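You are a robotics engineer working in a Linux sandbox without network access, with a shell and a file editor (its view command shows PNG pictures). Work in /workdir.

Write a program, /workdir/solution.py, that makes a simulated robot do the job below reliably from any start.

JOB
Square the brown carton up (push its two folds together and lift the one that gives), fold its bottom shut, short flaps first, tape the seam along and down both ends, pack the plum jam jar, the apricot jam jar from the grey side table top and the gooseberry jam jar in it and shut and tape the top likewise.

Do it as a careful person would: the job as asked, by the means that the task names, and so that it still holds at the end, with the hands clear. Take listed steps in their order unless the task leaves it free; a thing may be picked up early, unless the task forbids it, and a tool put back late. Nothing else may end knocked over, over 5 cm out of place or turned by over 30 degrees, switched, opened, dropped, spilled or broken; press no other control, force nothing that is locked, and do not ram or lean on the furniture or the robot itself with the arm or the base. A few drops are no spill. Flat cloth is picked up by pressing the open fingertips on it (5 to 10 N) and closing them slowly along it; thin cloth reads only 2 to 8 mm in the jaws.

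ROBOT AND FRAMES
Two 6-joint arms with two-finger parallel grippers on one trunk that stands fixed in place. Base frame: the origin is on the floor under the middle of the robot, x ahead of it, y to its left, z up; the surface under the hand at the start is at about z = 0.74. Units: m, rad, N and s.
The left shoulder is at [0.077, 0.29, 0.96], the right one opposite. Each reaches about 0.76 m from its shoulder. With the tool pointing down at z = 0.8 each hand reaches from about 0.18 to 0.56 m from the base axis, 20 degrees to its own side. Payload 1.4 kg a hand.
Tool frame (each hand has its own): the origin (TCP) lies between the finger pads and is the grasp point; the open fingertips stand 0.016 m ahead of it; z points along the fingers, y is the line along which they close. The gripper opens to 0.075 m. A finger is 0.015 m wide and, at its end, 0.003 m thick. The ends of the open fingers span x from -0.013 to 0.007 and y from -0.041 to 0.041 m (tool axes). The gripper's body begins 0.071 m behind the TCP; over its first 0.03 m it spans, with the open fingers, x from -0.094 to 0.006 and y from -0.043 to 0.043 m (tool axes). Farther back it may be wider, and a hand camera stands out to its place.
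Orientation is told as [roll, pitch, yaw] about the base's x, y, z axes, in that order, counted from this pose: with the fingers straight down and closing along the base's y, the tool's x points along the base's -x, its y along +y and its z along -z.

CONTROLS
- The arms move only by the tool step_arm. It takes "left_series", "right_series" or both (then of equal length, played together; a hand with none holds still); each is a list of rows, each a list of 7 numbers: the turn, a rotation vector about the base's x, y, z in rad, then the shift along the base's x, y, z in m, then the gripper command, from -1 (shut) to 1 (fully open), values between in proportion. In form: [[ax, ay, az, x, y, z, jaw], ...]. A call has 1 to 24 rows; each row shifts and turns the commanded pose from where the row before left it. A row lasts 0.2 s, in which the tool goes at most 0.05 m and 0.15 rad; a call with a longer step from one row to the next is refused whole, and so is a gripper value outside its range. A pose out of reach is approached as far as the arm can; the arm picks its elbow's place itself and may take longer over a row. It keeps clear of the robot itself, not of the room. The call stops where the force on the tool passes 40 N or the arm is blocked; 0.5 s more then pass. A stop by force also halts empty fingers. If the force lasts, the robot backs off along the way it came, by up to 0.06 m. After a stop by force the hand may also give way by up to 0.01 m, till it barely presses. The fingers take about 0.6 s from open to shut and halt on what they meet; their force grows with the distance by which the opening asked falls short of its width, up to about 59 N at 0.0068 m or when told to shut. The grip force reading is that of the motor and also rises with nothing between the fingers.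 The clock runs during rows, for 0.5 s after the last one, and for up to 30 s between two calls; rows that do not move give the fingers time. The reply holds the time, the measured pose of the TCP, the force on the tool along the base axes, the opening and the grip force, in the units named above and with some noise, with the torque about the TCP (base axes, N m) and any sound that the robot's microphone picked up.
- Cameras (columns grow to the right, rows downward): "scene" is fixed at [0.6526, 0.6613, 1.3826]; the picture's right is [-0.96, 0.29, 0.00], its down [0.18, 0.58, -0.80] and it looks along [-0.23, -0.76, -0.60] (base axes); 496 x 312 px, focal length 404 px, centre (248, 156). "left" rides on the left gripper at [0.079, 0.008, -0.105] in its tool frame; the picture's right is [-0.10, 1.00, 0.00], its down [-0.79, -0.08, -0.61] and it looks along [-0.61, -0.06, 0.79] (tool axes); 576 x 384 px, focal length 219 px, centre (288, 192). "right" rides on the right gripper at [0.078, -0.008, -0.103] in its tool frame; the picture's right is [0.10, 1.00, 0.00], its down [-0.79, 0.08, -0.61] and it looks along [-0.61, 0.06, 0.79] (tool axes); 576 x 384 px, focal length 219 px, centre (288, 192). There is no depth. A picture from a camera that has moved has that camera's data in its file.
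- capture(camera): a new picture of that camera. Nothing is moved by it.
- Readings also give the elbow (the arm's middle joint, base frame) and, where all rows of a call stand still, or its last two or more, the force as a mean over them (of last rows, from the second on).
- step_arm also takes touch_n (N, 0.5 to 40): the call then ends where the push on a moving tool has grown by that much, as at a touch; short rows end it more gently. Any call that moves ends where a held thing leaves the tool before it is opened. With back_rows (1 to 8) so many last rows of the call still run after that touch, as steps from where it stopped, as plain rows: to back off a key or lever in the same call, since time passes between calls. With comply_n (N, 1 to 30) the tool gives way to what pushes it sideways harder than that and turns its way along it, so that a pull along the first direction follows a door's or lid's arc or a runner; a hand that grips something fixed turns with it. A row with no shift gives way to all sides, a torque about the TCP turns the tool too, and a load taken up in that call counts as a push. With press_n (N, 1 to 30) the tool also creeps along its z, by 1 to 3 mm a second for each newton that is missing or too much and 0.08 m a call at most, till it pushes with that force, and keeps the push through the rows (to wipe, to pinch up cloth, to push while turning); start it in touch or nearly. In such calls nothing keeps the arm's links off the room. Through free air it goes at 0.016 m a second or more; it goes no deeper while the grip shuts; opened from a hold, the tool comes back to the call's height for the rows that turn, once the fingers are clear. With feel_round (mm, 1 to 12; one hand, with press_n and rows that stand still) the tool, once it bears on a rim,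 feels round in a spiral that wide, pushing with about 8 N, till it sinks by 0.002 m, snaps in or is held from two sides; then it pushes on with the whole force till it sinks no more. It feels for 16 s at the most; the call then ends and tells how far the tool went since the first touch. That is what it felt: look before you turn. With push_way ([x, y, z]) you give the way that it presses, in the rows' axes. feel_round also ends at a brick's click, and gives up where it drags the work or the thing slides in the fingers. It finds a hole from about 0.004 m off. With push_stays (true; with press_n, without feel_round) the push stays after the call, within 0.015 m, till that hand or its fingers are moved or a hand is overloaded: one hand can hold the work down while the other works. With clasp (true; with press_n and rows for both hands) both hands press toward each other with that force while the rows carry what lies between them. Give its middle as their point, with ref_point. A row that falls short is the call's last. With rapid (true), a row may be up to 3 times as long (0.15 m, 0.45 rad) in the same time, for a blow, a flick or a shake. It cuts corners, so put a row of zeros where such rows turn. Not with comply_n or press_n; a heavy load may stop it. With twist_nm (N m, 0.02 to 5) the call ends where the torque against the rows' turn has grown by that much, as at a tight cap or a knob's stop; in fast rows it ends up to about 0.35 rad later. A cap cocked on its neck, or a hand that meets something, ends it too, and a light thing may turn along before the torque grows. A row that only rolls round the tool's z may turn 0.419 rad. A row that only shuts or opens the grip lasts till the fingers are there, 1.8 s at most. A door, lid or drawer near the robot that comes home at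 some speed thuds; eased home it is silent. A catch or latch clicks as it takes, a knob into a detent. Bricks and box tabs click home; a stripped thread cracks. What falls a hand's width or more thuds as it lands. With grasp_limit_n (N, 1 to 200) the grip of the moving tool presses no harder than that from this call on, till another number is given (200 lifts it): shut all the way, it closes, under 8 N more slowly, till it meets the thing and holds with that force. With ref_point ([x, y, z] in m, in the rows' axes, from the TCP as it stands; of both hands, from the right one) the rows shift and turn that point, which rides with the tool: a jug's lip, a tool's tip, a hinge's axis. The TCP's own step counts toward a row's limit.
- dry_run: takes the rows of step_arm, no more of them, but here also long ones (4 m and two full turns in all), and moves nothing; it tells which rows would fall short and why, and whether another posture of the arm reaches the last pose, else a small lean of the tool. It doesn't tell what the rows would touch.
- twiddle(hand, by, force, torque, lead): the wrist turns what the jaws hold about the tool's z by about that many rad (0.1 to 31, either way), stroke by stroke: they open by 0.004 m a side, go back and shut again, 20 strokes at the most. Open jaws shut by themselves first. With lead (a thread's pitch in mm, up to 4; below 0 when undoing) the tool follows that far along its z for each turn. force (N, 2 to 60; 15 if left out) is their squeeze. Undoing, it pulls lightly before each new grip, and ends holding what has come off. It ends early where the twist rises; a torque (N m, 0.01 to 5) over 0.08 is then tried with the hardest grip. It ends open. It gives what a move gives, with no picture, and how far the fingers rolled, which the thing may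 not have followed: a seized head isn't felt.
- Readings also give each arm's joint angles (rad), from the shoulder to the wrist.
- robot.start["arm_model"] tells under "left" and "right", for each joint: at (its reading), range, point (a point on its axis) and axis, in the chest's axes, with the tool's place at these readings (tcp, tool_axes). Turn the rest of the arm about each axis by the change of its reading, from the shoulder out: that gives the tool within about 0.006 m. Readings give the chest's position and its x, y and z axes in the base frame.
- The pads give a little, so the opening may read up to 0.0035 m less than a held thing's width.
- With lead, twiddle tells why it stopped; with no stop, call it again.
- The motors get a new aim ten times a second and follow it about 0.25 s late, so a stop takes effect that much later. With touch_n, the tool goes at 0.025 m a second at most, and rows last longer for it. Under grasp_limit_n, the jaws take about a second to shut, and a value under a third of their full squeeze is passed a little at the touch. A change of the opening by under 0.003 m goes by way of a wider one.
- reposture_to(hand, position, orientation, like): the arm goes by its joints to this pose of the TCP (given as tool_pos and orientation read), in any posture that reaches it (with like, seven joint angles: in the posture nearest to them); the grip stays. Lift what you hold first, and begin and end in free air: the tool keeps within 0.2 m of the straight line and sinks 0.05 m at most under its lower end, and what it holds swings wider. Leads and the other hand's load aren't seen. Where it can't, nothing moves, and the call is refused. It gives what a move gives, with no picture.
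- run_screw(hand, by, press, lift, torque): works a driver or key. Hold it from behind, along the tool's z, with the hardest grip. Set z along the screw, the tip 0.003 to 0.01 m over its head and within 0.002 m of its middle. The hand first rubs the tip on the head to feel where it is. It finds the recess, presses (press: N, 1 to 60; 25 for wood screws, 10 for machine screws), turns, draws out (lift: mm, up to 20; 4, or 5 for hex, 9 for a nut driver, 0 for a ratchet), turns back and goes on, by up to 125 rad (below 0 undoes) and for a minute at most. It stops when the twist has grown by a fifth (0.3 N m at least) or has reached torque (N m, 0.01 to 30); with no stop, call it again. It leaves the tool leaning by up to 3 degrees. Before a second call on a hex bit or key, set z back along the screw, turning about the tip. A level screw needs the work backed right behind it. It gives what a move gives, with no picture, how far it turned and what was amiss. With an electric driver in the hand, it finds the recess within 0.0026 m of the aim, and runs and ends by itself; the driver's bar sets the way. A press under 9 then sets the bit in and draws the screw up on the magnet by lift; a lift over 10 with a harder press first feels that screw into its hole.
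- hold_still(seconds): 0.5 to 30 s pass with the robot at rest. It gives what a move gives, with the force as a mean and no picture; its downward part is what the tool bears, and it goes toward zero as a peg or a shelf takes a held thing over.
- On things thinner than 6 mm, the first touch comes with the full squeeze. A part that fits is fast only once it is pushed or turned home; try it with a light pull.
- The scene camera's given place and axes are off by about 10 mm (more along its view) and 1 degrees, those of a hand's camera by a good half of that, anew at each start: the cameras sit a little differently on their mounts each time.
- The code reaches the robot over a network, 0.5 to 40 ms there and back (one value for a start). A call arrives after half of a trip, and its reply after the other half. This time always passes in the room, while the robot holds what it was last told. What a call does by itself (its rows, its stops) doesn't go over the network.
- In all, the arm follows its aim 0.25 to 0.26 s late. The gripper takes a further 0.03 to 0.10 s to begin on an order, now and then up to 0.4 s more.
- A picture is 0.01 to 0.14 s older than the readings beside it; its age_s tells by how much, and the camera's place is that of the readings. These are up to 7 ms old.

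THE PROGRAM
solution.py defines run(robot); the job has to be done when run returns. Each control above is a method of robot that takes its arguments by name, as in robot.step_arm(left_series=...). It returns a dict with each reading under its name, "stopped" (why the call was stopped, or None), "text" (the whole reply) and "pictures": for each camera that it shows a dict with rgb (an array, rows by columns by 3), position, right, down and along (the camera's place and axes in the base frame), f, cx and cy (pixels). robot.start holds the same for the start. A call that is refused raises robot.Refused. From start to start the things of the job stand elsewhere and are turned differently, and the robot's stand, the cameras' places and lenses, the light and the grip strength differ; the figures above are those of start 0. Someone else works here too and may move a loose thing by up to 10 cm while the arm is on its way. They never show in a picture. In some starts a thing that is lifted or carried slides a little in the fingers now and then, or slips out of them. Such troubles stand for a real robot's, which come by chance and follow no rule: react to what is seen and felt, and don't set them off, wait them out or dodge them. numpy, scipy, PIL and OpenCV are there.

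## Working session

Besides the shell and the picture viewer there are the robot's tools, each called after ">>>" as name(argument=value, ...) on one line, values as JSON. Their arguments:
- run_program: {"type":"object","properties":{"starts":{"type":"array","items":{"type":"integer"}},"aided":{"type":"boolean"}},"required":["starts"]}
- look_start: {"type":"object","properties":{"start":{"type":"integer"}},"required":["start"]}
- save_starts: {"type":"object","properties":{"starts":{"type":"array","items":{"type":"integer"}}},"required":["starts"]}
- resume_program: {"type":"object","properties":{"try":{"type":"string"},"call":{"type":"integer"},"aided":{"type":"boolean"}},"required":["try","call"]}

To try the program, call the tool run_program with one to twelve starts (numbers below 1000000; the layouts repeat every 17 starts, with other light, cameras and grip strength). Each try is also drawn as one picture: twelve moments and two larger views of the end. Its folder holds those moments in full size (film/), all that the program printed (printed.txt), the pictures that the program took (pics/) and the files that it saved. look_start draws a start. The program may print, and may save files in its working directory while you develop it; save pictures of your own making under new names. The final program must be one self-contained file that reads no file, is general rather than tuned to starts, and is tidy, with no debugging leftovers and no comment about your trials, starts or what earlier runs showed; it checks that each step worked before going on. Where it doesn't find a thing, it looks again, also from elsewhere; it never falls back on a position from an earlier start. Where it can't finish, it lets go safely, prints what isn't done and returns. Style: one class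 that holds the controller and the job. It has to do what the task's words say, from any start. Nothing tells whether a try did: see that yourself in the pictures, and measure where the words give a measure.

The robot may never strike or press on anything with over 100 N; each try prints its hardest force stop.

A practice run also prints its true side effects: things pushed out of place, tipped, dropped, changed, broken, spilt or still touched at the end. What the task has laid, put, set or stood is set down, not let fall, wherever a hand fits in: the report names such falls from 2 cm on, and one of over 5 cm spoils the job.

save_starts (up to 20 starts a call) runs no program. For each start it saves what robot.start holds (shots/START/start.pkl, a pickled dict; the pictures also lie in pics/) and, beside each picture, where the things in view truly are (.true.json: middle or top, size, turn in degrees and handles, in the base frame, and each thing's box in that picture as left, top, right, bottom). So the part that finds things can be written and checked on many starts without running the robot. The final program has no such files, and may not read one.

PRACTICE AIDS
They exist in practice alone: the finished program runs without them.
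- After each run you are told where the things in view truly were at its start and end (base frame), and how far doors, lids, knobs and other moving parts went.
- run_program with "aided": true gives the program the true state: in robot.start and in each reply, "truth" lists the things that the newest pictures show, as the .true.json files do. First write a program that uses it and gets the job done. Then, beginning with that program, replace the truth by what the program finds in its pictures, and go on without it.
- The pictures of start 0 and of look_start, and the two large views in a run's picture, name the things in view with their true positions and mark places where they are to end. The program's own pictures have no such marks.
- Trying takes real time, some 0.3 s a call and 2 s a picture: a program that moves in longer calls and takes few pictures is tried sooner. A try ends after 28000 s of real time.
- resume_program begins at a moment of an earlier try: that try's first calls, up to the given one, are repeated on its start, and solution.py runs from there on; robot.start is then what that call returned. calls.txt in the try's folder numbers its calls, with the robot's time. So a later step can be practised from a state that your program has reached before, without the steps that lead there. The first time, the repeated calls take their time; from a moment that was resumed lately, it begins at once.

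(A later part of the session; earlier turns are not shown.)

```bash
cd /workdir; cat src/a_geometry.py src/b_things.py
```

```text
import re

import cv2
import numpy as np
from scipy.ndimage import map_coordinates
from scipy.optimize import least_squares
from scipy.spatial.transform import Rotation

TABLE = 0.74
X, Y, UP = np.eye(3)
HANDS = ('left', 'right')
SIDE = {'left': -1.0, 'right': 1.0}
OTHER = {'left': 'right', 'right': 'left'}


def vec(*values):
    return np.array(values, float)


def unit(v):
    v = np.asarray(v, float)
    return v / (np.linalg.norm(v, axis=-1, keepdims=True) + 1e-12)


def turn(rotvec):
    return Rotation.from_rotvec(rotvec).as_matrix()


def rotvec(R):
    return Rotation.from_matrix(R).as_rotvec()


def heading(angle):
    return vec(np.cos(angle), np.sin(angle), 0)


def bearing(v):
    return np.arctan2(v[..., 1], v[..., 0])


def spin(R, v):
    """Apply one or many rotations to one or many vectors."""
    return np.einsum('...ij,...j->...i', R, v)


def frame(z, x=None, y=None):
    """Axes with the given z and with x or y as near as can be to the given one."""
    z = unit(z)
    if x is None:
        x = np.cross(y, z)
    x = unit(x - z * np.sum(x * z, -1, keepdims=True))
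    return np.stack([x, np.cross(z, x), z], -1)


def leaning(azimuth, tilt, roll):
    """Tool axes for fingers that lean by tilt from straight down toward azimuth."""
    azimuth, tilt, roll = (a[..., None] for a in np.broadcast_arrays(azimuth, tilt, roll))
    e = np.cos(azimuth) * X + np.sin(azimuth) * Y
    z, x = e * np.sin(tilt) - UP * np.cos(tilt), -e * np.cos(tilt) - UP * np.sin(tilt)
    return frame(z, x=x * np.cos(roll) + np.cross(z, x) * np.sin(roll))


def grid(*axes):
    return [a.ravel() for a in np.meshgrid(*axes, indexing='ij')]


# ---------------------------------------------------------------- the arms

UPPER, FORE, BEND, KNUCKLE = 0.264, 0.25224, 0.24017, 0.0739
WRIST_TO_TCP = vec(0.044, 0, 0.1663)
LIMITS = np.array([[-2.583, 3.019], [-1.536, 2.059], [0.035, 3.054],
                   [-1.536, 1.536], [0.035, 3.107], [-2.059, 2.059]])
STIFFNESS = vec(80, 80, 80, 10, 10, 10)
FRICTION = vec(0.003, 0.006, 0.004, 0.005, 0.004, 0.004)
TIP = vec(-0.003, 0, 0.016)
PADS_APART = 0.026


def jaw_for(width):
    return width / 0.0375 - 1


def shoulder(hand):
    return vec(0.06, -0.3 * SIDE[hand], 0.96)


def chain(hand, q):
    """TCP, tool axes, a point on each joint's axis and the axes, for any number of postures."""
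    side = SIDE[hand]
    a = [q[..., i, None] for i in range(6)]
    out = np.cos(side * a[0]) * X + np.sin(side * a[0]) * Y
    across = np.cos(side * a[0]) * Y - np.sin(side * a[0]) * X
    fore, pitch = a[1] + a[2] - BEND, a[1] + a[2] + a[3] - np.pi / 2
    ahead = np.cos(pitch) * out - np.sin(pitch) * UP
    under = -np.sin(pitch) * out - np.cos(pitch) * UP
    root = shoulder(hand) + 0.02 * out
    elbow = root + UPPER * (np.sin(a[1]) * out + np.cos(a[1]) * UP)
    knuckle = elbow + FORE * (np.sin(fore) * out + np.cos(fore) * UP)
    wrist = knuckle + KNUCKLE * ahead
    z = np.sin(a[4]) * ahead + side * np.cos(a[4]) * across
    beside = np.sin(a[4]) * across - side * np.cos(a[4]) * ahead
    c, s = np.cos(side * a[5]), np.sin(side * a[5])
    R = np.stack([c * under + s * beside, c * beside - s * under, z], -1)
    points = np.stack([root - 0.02 * out, root, elbow, knuckle, wrist, wrist], -2)
    axes = np.stack([side * UP + 0 * out, across, across, across, side * under, side * z], -2)
    return wrist + R @ WRIST_TO_TCP, R, points, axes


def solve_arm(hand, p, R):
    """Joint angles for any number of tool poses; an elbow bent too little marks one out of reach."""
    side = SIDE[hand]
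    w = p - R @ WRIST_TO_TCP - shoulder(hand)
    yaw = np.arctan2(w[..., 1], w[..., 0])
    c, s = np.cos(yaw)[..., None], np.sin(yaw)[..., None]
    out, across = c * X + s * Y, c * Y - s * X
    x, z = R[..., 0], R[..., 2]
    pitch = np.arctan2(-z[..., 2] + 0 * yaw, np.sum(z * out, -1))
    under = -np.sin(pitch)[..., None] * out - np.cos(pitch)[..., None] * UP
    roll = np.arctan2(np.sum(np.cross(under, x) * z, -1), np.sum(under * x, -1))
    r = np.hypot(w[..., 0], w[..., 1]) - 0.02 - KNUCKLE * np.cos(pitch)
    height = w[..., 2] + KNUCKLE * np.sin(pitch)
    bend = np.arccos(np.clip((r * r + height ** 2 - UPPER ** 2 - FORE ** 2) / (2 * UPPER * FORE), -1, 1))
    lean = np.arctan2(r, height) - np.arctan2(FORE * np.sin(bend), UPPER + FORE * np.cos(bend))
    swing = np.arccos(np.clip(side * np.sum(z * across, -1), -1, 1))
    return np.stack([side * yaw, lean, bend + BEND, pitch + np.pi / 2 - lean - bend - BEND, swing, side * roll], -1)


def joint_margin(q):
    """How far (rad) a posture is from the joints' ends and from a stretched elbow."""
    return np.minimum(np.minimum(q - LIMITS[:, 0], LIMITS[:, 1] - q).min(-1), q[..., 2] - BEND - 0.35)


def eased(hand, p, R, by=0.25):
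    """Tool axes tilted away from the shoulder, which the wrist needs when the hand is high."""
    return turn(by * unit(np.cross(p - shoulder(hand), UP))) @ R


def joint_torque(hand, q, force, point):
    """Torques with which the joints exert a force at a point given in tool axes."""
    p, R, points, axes = chain(hand, q)
    lever = (p + spin(R, point))[..., None, :] - points
    return np.sum(np.cross(axes, lever) * np.asarray(force)[..., None, :], -1)


def weight_torque(hand, q):
    """Torques with which the joints bear the arm's own weight."""
    p, R, points, axes = chain(hand, q)
    middles = [(points[..., i, :] + points[..., i + 1, :]) / 2 for i in (1, 2, 3, 4)] + [p + R @ vec(-0.035, 0, -0.1)]
    torque = np.zeros(q.shape)
    for i, (mass, middle) in enumerate(zip((1.2, 0.9, 0.45, 0.4, 0.6), middles)):
        lever = middle[..., None, :] - points[..., :i + 2, :]
        torque[..., :i + 2] += 9.81 * mass * np.cross(axes[..., :i + 2, :], lever)[..., 2]
    return torque


# An arm's errors: joint zeros, camera shift and turn, give under weight, base shift and turn, focal length.
ERROR_MEAN = np.r_[np.zeros(12), 0.001, 0.0015, 0.009, 0.0, np.zeros(7)]
ERROR_SPREAD = np.r_[[0.04] * 6, [0.007] * 3, [0.01] * 3, 0.001, 0.002, 0.006, 0.015, [0.005] * 3, [0.01] * 3, 0.01]


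def true_pose(hand, q, errors):
    """Where the tool truly is when the joints read q."""
    p, R = chain(hand, q + errors[:6] - np.r_[0, errors[12:16], 0] * weight_torque(hand, q))[:2]
    base = turn(errors[19:22])
    return shoulder(hand) + errors[16:19] + (p - shoulder(hand)) @ base.T, base @ R


def readings_for(hand, p, R, errors):
    """What the joints read when the tool truly is at p, R."""
    base = turn(errors[19:22])
    q = solve_arm(hand, shoulder(hand) + (p - shoulder(hand) - errors[16:19]) @ base, base.T @ R) - errors[:6]
    return q + np.r_[0, errors[12:16], 0] * weight_torque(hand, q)


def hand_balls(hand, width):
    """Balls (x, y, z, radius in tool axes) that fill the hand, all but its fingertips."""
    balls = []
    for s in (-1, 1):
        for x, z, r in ((-0.001, -0.02, 0.005), (-0.018, -0.02, 0.005), (-0.002, -0.04, 0.007), (-0.004, -0.06, 0.01),
                        (-0.033, -0.048, 0.009), (-0.058, -0.064, 0.009), (-0.082, -0.07, 0.009)):
            balls.append((x, s * (width / 2 + r), z, r))
        for x in (-0.005, -0.044, -0.083):
            balls.append((x, s * max(0.034, width / 2 + 0.012), -0.086, 0.013))
    balls += [(x, 0, -0.086, 0.014) for x in (-0.005, -0.083)]
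    balls += [(-0.044, 0, z, 0.032) for z in (-0.105, -0.135, -0.166)]
    balls += [(0.079, -0.008 * SIDE[hand], -0.104, 0.02), (0.045, 0, -0.12, 0.01), (0.01, 0, -0.125, 0.01)]
    return np.array(balls)


def box_distance(P, low, high):
    d = np.maximum(low - P, P - high)
    return np.linalg.norm(np.maximum(d, 0), axis=-1) + np.minimum(d.max(-1), 0)


def post_distance(P, middle, radius, top):
    d = np.stack([np.linalg.norm(P[..., :2] - middle[:2], axis=-1) - radius, P[..., 2] - top], -1)
    return np.linalg.norm(np.maximum(d, 0), axis=-1) + np.minimum(d.max(-1), 0)


# ---------------------------------------------------------------- the carton

LONG, SHORT, DEEP, CARD, FLAP = 0.2, 0.14, 0.096, 0.004, 0.07
FLAT = np.radians(2)


def carton_panels(opening, flaps=None):
    """Panels by name as (origin, axes, low, high), in the frame of the front wall's outer face:
    x along the wall, y toward the top flaps, z into the carton. Flaps are named by wall and end."""
    rise = SHORT * vec(-np.cos(opening), 0, np.sin(opening))
    corners = [vec(-LONG / 2, 0, CARD), vec(LONG / 2, 0, CARD)]
    corners += [corners[1] + rise, corners[0] + rise]
    panels = {}
    for i, wall in enumerate(('front', 'left', 'back', 'right')):
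        a, b = corners[i], corners[(i + 1) % 4]
        along, half = unit(b - a), np.linalg.norm(b - a) / 2
        inward = vec(-along[2], 0, along[0])
        panels[wall] = ((a + b) / 2, np.column_stack([along, Y, inward]),
                        vec(-half, -DEEP / 2, -CARD), vec(half, DEEP / 2, 0))
        crease, inset = (DEEP / 2 - CARD, 0.004) if i % 2 else (DEEP / 2, 0.003)
        for end, s in (('bottom', -1), ('top', 1)):
            angle = np.asarray((flaps or {}).get((wall, end), 0.0))[..., None]
            out = s * Y * np.cos(angle) + inward * np.sin(angle)
            face = inward * np.cos(angle) - s * Y * np.sin(angle)
            panels[wall, end] = ((a + b) / 2 + s * crease * Y - inward * CARD / 2, np.stack([along + 0 * out, out, face], -1),
                                 vec(inset - half, 0, -CARD / 2), vec(half - inset, FLAP, CARD / 2))
    return panels


def flat_marks():
    """Points on the rim and the slots of the flat carton's upper layer, with the outward direction at each."""
    def top(u):
        return 2 * CARD + min(LONG / 2 - u, SHORT) * FLAT
    edges = [((-0.24, -0.044), (-0.24, 0.044), -X, False), ((0.1, -0.042), (0.1, 0.042), X, False)]
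    for s in (-1, 1):
        edges += [((-0.235, s * 0.118), (-0.045, s * 0.118), s * Y, False),
                  ((-0.237, s * 0.052), (-0.237, s * 0.116), -X, False),
                  ((0.096, s * 0.052), (0.096, s * 0.11), X, False),
                  ((-0.043, s * 0.052), (-0.043, s * 0.116), X, True),
                  ((-0.036, s * 0.052), (-0.036, s * 0.11), -X, True)]
    marks = [((u, v, top(u)), outward, slot) for a, b, outward, slot in edges
             for u, v in np.linspace(a, b, int(np.linalg.norm(np.subtract(a, b)) / 0.005))]
    return [np.array(column) for column in zip(*marks)]


# ---------------------------------------------------------------- the tape gun

# The gun's axes: x from the handle to the nose, y toward the roll, z up as it lies.
ROLL, ROLLER, ROLLER_RADIUS = vec(0.035, 0.007, 0), vec(0.142, -0.05, 0), 0.012
GUN_BALLS = np.array([(*(ROLL + 0.028 * heading(a)), 0.031) for a in np.arange(6) * np.pi / 3]
                     + [(*(ROLLER + z * UP), 0.014) for z in (-0.016, 0.016)] + [(0.11, -0.04, 0, 0.026)]
                     + [(x, -0.018, 0, 0.019) for x in (-0.138, -0.11, -0.08, -0.05)])


def gun_grip(sense):
    """The grasp point in the gun's axes, and those axes in the tool's, with the nose toward the tool's x or against it."""
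    return vec(-0.042 if sense > 0 else -0.065, -0.018, -0.006), np.diag([sense, -sense, -1.0])


def gun_distance(Q):
    return np.minimum.reduce([post_distance(Q, ROLL, 0.055, 0.029), box_distance(Q, vec(-0.153, -0.03, -0.03), vec(0, -0.006, 0.019)),
                              box_distance(Q, vec(0.08, -0.062, -0.03), vec(0.154, -0.02, 0.027))])


# ---------------------------------------------------------------- pictures

def project(view, P):
    d = (P - view['place']) @ view['axes']
    return d[..., :2] / np.maximum(d[..., 2:], 1e-3) * view['f'] + view['centre']


def rays(view, pixels):
    d = (np.asarray(pixels, float) - view['centre']) / view['f']
    return np.concatenate([d, np.ones(d.shape[:-1] + (1,))], -1) @ view['axes'].T


def onto_level(view, pixels, height):
    d = rays(view, pixels)
    return view['place'] + d * (height - view['place'][2]) / np.minimum(d[..., 2:], -1e-6)


def sample(image, pixels):
    return map_coordinates(image, [pixels[..., 1] - 0.5, pixels[..., 0] - 0.5], order=1, mode='nearest')


def in_sight(view, pixels, border=4):
    """Which pixels lie in the picture and are not covered by the camera's own hand."""
    u, v = pixels[..., 0], pixels[..., 1]
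    rows, columns = view['rgb'].shape[:2]
    seen = (u > border) & (u < columns - border) & (v > border) & (v < rows - border)
    if view['name'] in HANDS:
        spread = np.abs(u - 288) - view['width'] * 750
        seen &= ~((v > 148) & (spread < np.minimum(12 + (v - 148) * 0.85, 115))
                  & ((spread > -14 - (v - 148) * 0.1) | (v > 240)))
    return seen


def edge_normals(view, P, along, outward):
    """Pixels of points on edges, and the unit normals there that point the outward way."""
    pixels = project(view, P)
    normals = unit(project(view, P + 1e-3 * along) - pixels)[:, ::-1] * (-1, 1)
    return pixels, normals * np.sign(np.sum((project(view, P + 1e-3 * outward) - pixels) * normals, 1))[:, None]


def steepest_drop(image, pixels, normals, reach):
    """Where along each normal the image falls most within reach, and by how much."""
    steps = np.arange(-reach - 1.25, reach + 1.26, 0.25)
    profile = sample(image, pixels[:, None] + steps[:, None] * normals[:, None])
    drop = profile[:, :-8] - profile[:, 8:]
    i, k = np.arange(len(drop)), drop[:, 1:-1].argmax(1) + 1
    bend = np.maximum(2 * drop[i, k] - drop[i, k + 1] - drop[i, k - 1], 1e-6)
    shift = steps[k + 4] + np.clip(0.125 * (drop[i, k + 1] - drop[i, k - 1]) / bend, -0.2, 0.2)
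    return pixels + shift[:, None] * normals, drop[i, k]


def softened(residuals, scale):
    """Residuals whose squares grow only slowly beyond scale, so that strays count little."""
    return np.sign(residuals) * np.sqrt(np.log1p((residuals / scale) ** 2))


def fingertip_pixels(views):
    """The two open fingertips, from pictures in which only the background changes."""
    grey = np.percentile([v['rgb'][125:215, 190:386].astype(np.float32).mean(2) for v in views], 70, axis=0)
    grey = cv2.resize(grey, None, fx=8, fy=8, interpolation=cv2.INTER_CUBIC)
    tips = []
    for left in (0, 98):
        part = grey[:, left * 8:(left + 98) * 8]
        level = (np.percentile(part[-100:], 20) + np.median(part[:160])) / 2
        for _ in range(2):
            labels = cv2.connectedComponents((part < level).astype(np.uint8))[1]
            if not labels[-1].any():
                return None
            rows, columns = np.nonzero(labels == np.bincount(labels[-1][labels[-1] > 0]).argmax())
            row = rows.min()
            column = columns[rows < row + 16].mean()
            if row < 40 or not 30 < column < 750:
                return None
            c = int(column)
            level = (np.percentile(part[row + 30:row + 70, c - 20:c + 20], 10)
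                     + np.median(part[row - 40:row - 16, c - 30:c + 30])) / 2
        tips.append((190 + left + (column + 0.5) / 8, 125 + row / 8))
    return np.array(tips)
```

```bash
cd /workdir; cat src/c_motion.py
```

```text
class Unfinished(Exception):
    """A step of the job could not be done."""


class Slipped(Unfinished):
    """What a hand carried has left it."""


class CartonPacker:
    """Squares, tapes, packs and shuts the carton with two soft arms, their cameras and a tape gun."""

    def __init__(self, robot):
        self.robot = robot
        self.reply = robot.start
        self.random = np.random.default_rng(0)
        self.errors = {h: ERROR_MEAN.copy() for h in HANDS}
        self.sent = {h: self.read_pose(h) for h in HANDS}
        self.aim = {h: self.joints(h) for h in HANDS}
        self.jaw = {h: 1.0 for h in HANDS}
        self.slack = {h: np.zeros(6) for h in HANDS}
        self.trim = {h: np.zeros(6) for h in HANDS}
        self.push = {h: np.zeros(3) for h in HANDS}
        self.held = {h: None for h in HANDS}
        self.mount = {}
        for h in HANDS:
            (p, R), view = self.read_pose(h), self.raw_view(robot.start, h)
            self.mount[h] = R.T @ (view['place'] - p), R.T @ view['axes']
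        self.obstacles, self.gun = {}, None
        self.origin, self.axes, self.opening, self.flaps = None, None, FLAT, {}

    # ------------------------------------------------------------ readings

    def read_pose(self, hand):
        R = Rotation.from_euler('xyz', self.reply[hand + '_orientation']).as_matrix() @ np.diag([-1.0, 1, -1])
        return np.array(self.reply[hand + '_tool_pos'], float), R

    def joints(self, hand):
        return solve_arm(hand, *self.read_pose(hand))

    def pose(self, hand):
        return true_pose(hand, self.joints(hand), self.errors[hand])

    def aimed(self, hand):
        return true_pose(hand, self.aim[hand], self.errors[hand])

    def posture(self, hand, p, R):
        return readings_for(hand, p, R, self.errors[hand])

    def width(self, hand):
        return self.reply[hand + '_width']

    def working_point(self, hand):
        return (self.held[hand] or {}).get('point', TIP)

    def load_torque(self, hand, q):
        held = self.held[hand]
        return joint_torque(hand, q, held['weight'] * UP, held['middle']) if held else np.zeros(6)

    def exerted(self, hand, point=None):
        """The force that the hand exerts at a point, from how far its joints give."""
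        q, point = self.joints(hand), self.working_point(hand) if point is None else point
        give = solve_arm(hand, *self.sent[hand]) - q - self.slack[hand] * FRICTION - self.load_torque(hand, q) / STIFFNESS
        levers = np.array([joint_torque(hand, q, axis, point) for axis in np.eye(3)]).T
        noise = STIFFNESS * FRICTION
        return np.linalg.lstsq(levers / noise[:, None], give * STIFFNESS / noise, rcond=None)[0]

    # ------------------------------------------------------------ moving

    def command(self, hand, q, push):
        """The pose to ask for so that the soft joints come to q, given friction, load and push."""
        torque = joint_torque(hand, q, push, self.working_point(hand)) + self.load_torque(hand, q)
        q = q + self.slack[hand] * FRICTION + self.trim[hand] + torque / STIFFNESS
        return chain(hand, np.clip(q, LIMITS[:, 0] + 0.002, LIMITS[:, 1] - 0.002))[:2]

    def play(self, tracks, jaws=None, pushes=None):
        """Take the hands through postures, one a row, while their pushes change evenly to the given ones."""
        start, goals = dict(self.push), {h: [] for h in tracks}
        self.jaw.update(jaws or {})
        self.push.update(pushes or {})
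        for h, track in tracks.items():
            for i, q in enumerate(track):
                step, self.aim[h] = q - self.aim[h], q
                self.slack[h] = np.clip(self.slack[h] + step / 0.002, -1, 1)
                self.trim[h] = self.trim[h] * np.exp(-np.abs(step) / 0.15)
                goals[h].append(self.command(h, q, start[h] + (self.push[h] - start[h]) * (i + 1) / len(track)))
        self.send(goals)

    def send(self, goals):
        """Ask for the poses in turn. A flap that slips from between open fingers stops a call, but not the move."""
        while any(goals.values()):
            rows, steps = {h: [] for h in goals}, 0
            while len(rows[next(iter(goals))]) < 24 and steps < len(next(iter(goals.values()))):
                legs = {h: (rotvec(goals[h][steps][1] @ self.sent[h][1].T), goals[h][steps][0] - self.sent[h][0]) for h in goals}
                parts = int(max(max(np.linalg.norm(a) / 0.148, np.linalg.norm(d) / 0.049) for a, d in legs.values())) + 1
                for h, (a, d) in legs.items():
                    rows[h].append([float(x) for x in (*a / parts, *d / parts, self.jaw[h])])
                    self.sent[h] = self.sent[h][0] + d / parts, turn(a / parts) @ self.sent[h][1]
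                steps += parts == 1
            self.reply = self.robot.step_arm(**{h + '_series': rows[h] for h in goals})
            why = self.reply['stopped'] or ('out of reach' if 'out of reach' in self.reply['text'] else None)
            if why:
                self.sent.update({h: self.read_pose(h) for h in goals})
                slipped = re.search(r'row (\d+) \((\w+) hand\): the held thing left', why)
                if not slipped or self.held[slipped[2]]:
                    for h in goals:
                        self.aim[h], self.slack[h], self.trim[h], self.push[h] = self.joints(h), np.zeros(6), np.zeros(6), np.zeros(3)
                    raise (Slipped if slipped else Unfinished)(f'a move was cut short: {why}')
                steps = min(steps, int(slipped[1])) - 1
            goals = {h: poses[max(steps, 0):] for h, poses in goals.items()}

    def go(self, step=0.02, swing=0.1, jaws=None, pushes=None, rest=0, **paths):
        """Move one hand or both along straight pieces through their lists of poses (p, R)."""
        tracks = {h: [] for h in paths}
        now = {h: self.aimed(h) for h in paths}
        for poses in zip(*paths.values()):
            legs = {h: (p - now[h][0], rotvec(R @ now[h][1].T)) for h, (p, R) in zip(paths, poses)}
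            count = int(max(max(np.linalg.norm(d) / step, np.linalg.norm(a) / swing) for d, a in legs.values())) + 1
            share = np.arange(1, count + 1)[:, None] / count
            for (h, (d, a)), pose in zip(legs.items(), poses):
                tracks[h] += list(self.posture(h, now[h][0] + share * d, turn(share * a) @ now[h][1]))
                now[h] = pose
        for h, track in tracks.items():
            if joint_margin(np.array(track)).min() < -0.05:
                raise Unfinished(f'the {h} arm does not reach that far')
            track += track[-1:] * rest
        self.play(tracks, jaws, pushes)

    def shift(self, hand, by, **options):
        p, R = self.aimed(hand)
        self.go(**{hand: [(p + by, R)]}, **options)

    def stay(self, rows=1, jaws=None, pushes=None):
        hands = list({**(jaws or {}), **(pushes or {})}) or HANDS
        self.play({h: [self.aim[h]] * rows for h in hands}, jaws, pushes)

    def settle(self, *hands, within=0.001, tries=4):
        """Work off what the joints' friction leaves of the way."""
        for _ in range(tries):
            late = [h for h in hands if np.linalg.norm(self.pose(h)[0] - self.aimed(h)[0]) > within]
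            if not late:
                return
            for h in late:
                miss = self.aim[h] - self.joints(h)
                way = np.where(np.abs(miss) > 0.001, np.sign(miss), 0)
                onward = way * self.slack[h] > 0.9
                self.trim[h] = np.clip(self.trim[h] + np.where(onward, miss, 0.3 * miss), -0.05, 0.05)
                self.slack[h] = np.where(way == 0, self.slack[h], way)
            self.play({h: [self.aim[h]] for h in late})

    # ------------------------------------------------------------ keeping clear

    def balls(self, hand, q, width=None):
        """Centres and radii of balls round the forearm, the hand and what it holds."""
        width = self.width(hand) if width is None else width
        p, R = true_pose(hand, q, self.errors[hand])
        points = chain(hand, q + self.errors[hand][:6])[2]
        shape = hand_balls(hand, width)
        shape = np.vstack([[(-0.003, s * (width / 2 + 0.002), 0.007, 0.009) for s in (-1, 1)], shape])
        if self.held[hand]:
            shape = np.vstack([shape, self.held[hand]['balls']])
        elbow, knuckle, wrist = (points[..., i, None, :] for i in (2, 3, 4))
        arm = [elbow + np.linspace(0, 1, 6)[:, None] * (knuckle - elbow), (knuckle + wrist) / 2]
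        centres = np.concatenate([p[..., None, :] + shape[:, :3] @ np.swapaxes(R, -1, -2)] + arm, -2)
        return centres, np.r_[shape[:, 3], [0.04] * 6, 0.045]

    def carton_distance(self, P):
        Q = (P - self.origin) @ self.axes
        return np.minimum.reduce([box_distance((Q - origin) @ axes, low, high)
                                  for origin, axes, low, high in carton_panels(self.opening, self.flaps).values()])

    def gaps(self, hand, q, width=None, ignore=(), other=None, tips=True):
        """The free room round the arm at each posture, by obstacle."""
        P, radii = self.balls(hand, q, width)
        if not tips:
            P, radii = P[..., 2:, :], radii[2:]
        trunk = [box_distance(P, vec(-0.06, -0.415, 0.82), vec(0.165, 0.415, 0.86)),
                 box_distance(P, vec(-0.2, -0.12, 0.8), vec(0.1, 0.12, 1.6))]
        trunk += [post_distance(P, shoulder(h), 0.06, 1.0) for h in HANDS]
        room = {'table': P[..., 2] - TABLE, 'trunk': np.minimum.reduce(trunk) - 0.015}
        room.update({name: distance(P) for name, distance in self.obstacles.items() if name not in ignore})
        if self.origin is not None and 'carton' not in ignore:
            room['carton'] = self.carton_distance(P)
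        if 'arm' not in ignore:
            centres, sizes = self.balls(OTHER[hand], self.aim[OTHER[hand]] if other is None else other)
            square = np.sum(P * P, -1)[..., None] - 2 * P @ np.swapaxes(centres, -1, -2) + np.sum(centres ** 2, -1)[..., None, :]
            sizes = sizes + 0.025 * (sizes > 0.039)
            room['arm'] = (np.sqrt(np.maximum(square, 0)) - sizes).min(-1) - 0.008 - 0.025 * (radii > 0.039)
        return {name: (distance - radii).min(-1) for name, distance in room.items()}

    def room(self, hand, q, **options):
        return np.minimum.reduce(list(self.gaps(hand, q, **options).values()))

    def route(self, hand, goal, width, ignore=()):
        """Postures that lead to the goal through free air, or None."""
        start = self.aim[hand]
        ends = self.gaps(hand, np.array([start, goal]), width, ignore)

        def free(a, b):
            q = np.linspace(a, b, int(np.abs(b - a).max() / 0.04) + 2)
            near = [np.abs(q - end).max(1) * 0.05 - 0.002 for end in (start, goal)]
            return all((gap >= np.minimum(0.025, np.minimum(ends[name][0] + near[0], ends[name][1] + near[1]))).all()
                       for name, gap in self.gaps(hand, q, width, ignore).items())

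        if free(start, goal):
            return [goal]
        trees = [[(start, [])], [(goal, [goal])]]
        for attempt in range(500):
            side, spread = attempt % 2, min(0.15 + attempt / 300, 0.8)
            base = trees[side][self.random.integers(len(trees[side]))][0]
            p, R = true_pose(hand, base, self.errors[hand])
            toward = true_pose(hand, (goal, start)[side], self.errors[hand])
            share = self.random.uniform(0, 0.6)
            p = p + share * (toward[0] - p) + spread * (self.random.normal(size=3) * 0.12 + 0.2 * UP)
            q = base + share * ((goal, start)[side] - base) + spread * 0.4 * self.random.normal(size=6)
            q = self.posture(hand, p, true_pose(hand, q, self.errors[hand])[1])
            if joint_margin(q) < 0.03:
                continue
            links = [next((n for n in sorted(tree, key=lambda n: np.abs(n[0] - q).max())[:2] if free(n[0], q)), None)
                     for tree in trees]
            if links[0] and links[1]:
                return links[0][1] + [q] + links[1][1]
            if links[0]:
                trees[0].append((q, links[0][1] + [q]))
            if links[1]:
                trees[1].append((q, [q] + links[1][1]))
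        return None

    def travel(self, hand, p, R, jaw=None, ignore=(), pace=0.1):
        """Bring a hand to a pose through free air."""
        jaw = self.jaw[hand] if jaw is None else jaw
        width = self.width(hand) if self.held[hand] else max(self.width(hand), (jaw + 1) * 0.0375)
        stops = self.route(hand, self.posture(hand, p, R), width, ignore)
        if stops is None:
            raise Unfinished(f'the {hand} arm finds no free way')
        track = []
        for a, b in zip([self.aim[hand]] + stops, stops):
            track += list(np.linspace(a, b, int(np.abs(b - a).max() / pace) + 2)[1:])
        if len(track) > 2:
            track[-1:] = [0.35 * track[-2] + 0.65 * track[-1], 0.1 * track[-2] + 0.9 * track[-1], track[-1]]
        self.play({hand: track}, {hand: jaw})

    def choose(self, hand, p, R, cost, width=0.0, enough=0.02, **options):
        """Of candidates (rows), each a series of poses (columns), the one with most reach and room at least cost."""
        q = self.posture(hand, p, np.broadcast_to(R, p.shape + (3,)))
        margin = joint_margin(q).min(1)
        score = 2 * np.minimum(margin, 0.3) - cost
        order = [i for i in np.argsort(-score) if margin[i] > 0.03]
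        best = (-np.inf, None)
        for first in range(0, len(order), 100):
            batch = np.array(order[first:first + 100])
            if score[batch[0]] + 1 < best[0]:
                break
            room = self.room(hand, q[batch], width=width, **options).min(1)
            total = np.where(room > 0, score[batch] + np.minimum(room / enough, 1), -np.inf)
            best = max(best, (total.max(), batch[total.argmax()]), key=lambda b: b[0])
        return best[1]

    def park(self, hand):
        self.travel(hand, vec(0.27, -0.42 * SIDE[hand], 0.99), frame(-UP, x=-X))

    # ------------------------------------------------------------ looking

    @staticmethod
    def raw_view(reply, name):
        picture = reply['pictures'][name]
        left, _, right = np.linalg.svd(np.column_stack([picture[k] for k in ('right', 'down', 'along')]))
        return {'name': name, 'rgb': np.asarray(picture['rgb']), 'place': np.array(picture['position'], float),
                'axes': left @ right, 'f': picture['f'], 'centre': vec(picture['cx'], picture['cy'])}

    def placed(self, view, errors):
        """The view with its camera where it truly is, given its arm's errors."""
        p, R = true_pose(view['name'], view['q'], errors)
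        place, axes = self.mount[view['name']]
        return {**view, 'place': p + R @ (place + errors[6:9]), 'axes': R @ turn(errors[9:12]) @ axes,
                'f': view['lens'] * (1 + errors[22])}

    def look(self, name):
        if name in HANDS:
            self.play({name: [self.aim[name]]})
        view = self.raw_view(self.robot.capture(camera=name), name)
        colour = cv2.GaussianBlur(view['rgb'].astype(np.float32), (0, 0), 0.5)
        view.update(warm=colour[..., 0] - colour[..., 2], grey=colour.mean(2))
        if name not in HANDS:
            return view
        place, axes = self.mount[name]
        R = view['axes'] @ axes.T
        view.update(q=solve_arm(name, view['place'] - R @ place, R), width=self.width(name), lens=view['f'])
        return self.placed(view, self.errors[name])

    def viewpoints(self, hand, target, distances, count=3000, steep=0.5):
        """Tool poses, in reach and in free air, from which the hand's camera has the target in its clear half."""
        draw = self.random.uniform
        R = leaning(draw(-np.pi, np.pi, count), 1.4 * np.sqrt(draw(0, 1, count)), draw(-np.pi, np.pi, count))
        sight = spin(R, unit(np.stack([draw(-0.35, -0.15, count), draw(-0.3, 0.3, count), np.ones(count)], 1)))
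        p = target - sight * draw(*distances, count)[:, None] - R @ self.mount[hand][0]
        q = self.posture(hand, p, R)
        good = np.nonzero((joint_margin(q) > 0.12) & (sight[:, 2] < -steep))[0][:count // 12]
        good = good[self.room(hand, q[good], width=0.075) > 0.03]
        return p[good], R[good], q[good]

    def flat_edges(self, view, origin, axes, reach):
        """Marks of the flat carton that show in a view: their numbers, where they show and their normals."""
        points, outward, slot = flat_marks()
        pixels, normals = edge_normals(view, origin + points @ axes.T, np.cross(UP, outward) @ axes.T, outward @ axes.T)
        found, drop = steepest_drop(view['warm'], pixels, normals, reach)
        inside, outside = sample(view['warm'], found - 2 * normals), sample(view['grey'], found + 3.5 * normals)
        good = in_sight(view, pixels) & (drop > 0.12 * inside) & (inside > 35) & np.where(slot, reach < 4, outside > 70)
        return np.nonzero(good)[0], (found - 0.55 * normals)[good], normals[good]

    def calibrate(self, views, reaches=(24, 12, 6, 3, 2)):
        """Fit both arms' errors and the flat carton's place to views of the carton and of the fingertips."""
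        points = flat_marks()[0]
        tips = {h: fingertip_pixels([v for v in views if v['name'] == h]) for h in HANDS}
        apexes = np.array([(0.006, -0.0391, 0.016), (0.006, 0.0391, 0.016)])
        mean, spread = np.r_[ERROR_MEAN, ERROR_MEAN, 0, 0, 0], np.r_[ERROR_SPREAD, ERROR_SPREAD, 0.03, 0.03, 0.1]

        def unpack(z):
            x = mean + z * spread
            return {'left': x[:23], 'right': x[23:46]}, self.origin + np.r_[x[46:48], 0], turn(x[48] * UP) @ self.axes

        def misses(z, marks):
            errors, origin, axes = unpack(z)
            return [np.sum((project(self.placed(v, errors[v['name']]), origin + points[i] @ axes.T) - at) * n, 1)
                    for v, (i, at, n) in zip(views, marks)]

        def residuals(z, marks, scale):
            errors, parts = unpack(z)[0], [z, 0.35 * softened(np.concatenate(misses(z, marks)), scale)]
            for h in HANDS:
                view = self.placed(next(v for v in views if v['name'] == h), errors[h])
                p, R = true_pose(h, view['q'], errors[h])
                if tips[h] is not None:
                    parts.append((project(view, p + apexes @ R.T) - tips[h]).ravel() / 0.3)
            return np.concatenate(parts)

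        z = np.zeros(len(mean))
        for reach in reaches:
            errors, origin, axes = unpack(z)
            marks = [self.flat_edges(self.placed(v, errors[v['name']]), origin, axes, reach) for v in views]
            z = least_squares(residuals, z, args=(marks, max(0.5, reach / 6)), max_nfev=6).x
        agreeing = [np.sum(np.abs(m) < 1) for m in misses(z, marks)]
        self.errors, self.origin, self.axes = unpack(z)
        return agreeing

    def survey(self, hand, count):
        """Views of the flat carton from postures as unlike as can be."""
        p, R, q = self.viewpoints(hand, self.origin - 0.07 * self.axes[:, 0], (0.22, 0.36), count=6000)
        taken = [self.aim[hand]]
        for _ in range(count):
            taken.append(q[np.linalg.norm((q[:, None] - taken) * (2, 2, 2, 1.5, 1.5, 0.7), axis=2).min(1).argmax()])
        views = []
        for goal in sorted(taken[1:], key=lambda g: g[5]):
            self.travel(hand, *true_pose(hand, goal, self.errors[hand]), jaw=1.0)
            views.append(self.look(hand))
        return views

    def refit_flat(self, views, reaches=(20, 10, 5, 3, 2)):
        """Fit the flat carton's place to new views. Returns how many marks agree."""
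        points = flat_marks()[0]

        def placed(x):
            return self.origin + np.r_[x[:2], 0], turn(x[2] * UP) @ self.axes

        def misses(x, marks):
            origin, axes = placed(x)
            return np.concatenate([np.sum((project(v, origin + points[i] @ axes.T) - at) * n, 1)
                                   for v, (i, at, n) in zip(views, marks)])

        x = np.zeros(3)
        for reach in reaches:
            marks = [self.flat_edges(v, *placed(x), reach) for v in views]
            x = least_squares(lambda x: np.r_[softened(misses(x, marks), max(0.7, reach / 5)), x / (0.03, 0.03, 0.2)],
                              x, x_scale=(1, 1, 6)).x
        agreeing = np.sum(np.abs(misses(x, marks)) < 1.5)
        self.origin, self.axes = placed(x)
        return agreeing

    def look_at(self, hand, target, distances=(0.2, 0.3), steep=0.6):
        """A view of a target from the handiest place."""
        p, R, q = self.viewpoints(hand, target, distances, steep=steep)
        i = np.linalg.norm(q - self.aim[hand], axis=1).argmin()
        self.travel(hand, p[i], R[i])
        return self.look(hand)

    def drag_flat(self, by, angle, hand='right'):
        """Slide and turn the flat carton under two open fingertips."""
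        middle = self.origin + self.axes @ vec(-0.07, 0, 0.013)
        R = leaning(*grid([0.0], [0.0], np.arange(-3.1, 3.1, 0.1)))
        turns = np.array([np.eye(3)] * 2 + [turn(angle * UP)])
        series = turns @ R[:, None]
        p = middle + np.array([0.035 * UP, 0 * UP, by]) - series @ TIP
        i = self.choose(hand, p, series, 0.3 * np.abs(R[:, :, 1] @ self.axes[:, 1]), width=0.075, tips=False)
        self.travel(hand, p[i, 0], series[i, 0], jaw=1.0)
        self.go(**{hand: [(p[i, 1], series[i, 1])]}, step=0.006)
        self.stay(2, pushes={hand: -4 * UP}); self.show(hand)
        self.stay(2, pushes={hand: -4 * UP + 2.5 * unit(by)})
        self.go(**{hand: [(p[i, 2], series[i, 2])]}, step=0.006, swing=0.04, rest=1); self.show(hand)
        self.shift(hand, 0.04 * UP, step=0.012, pushes={hand: np.zeros(3)})
        self.origin = middle + by + turn(angle * UP) @ (self.origin - middle)
        self.axes = turn(angle * UP) @ self.axes
```

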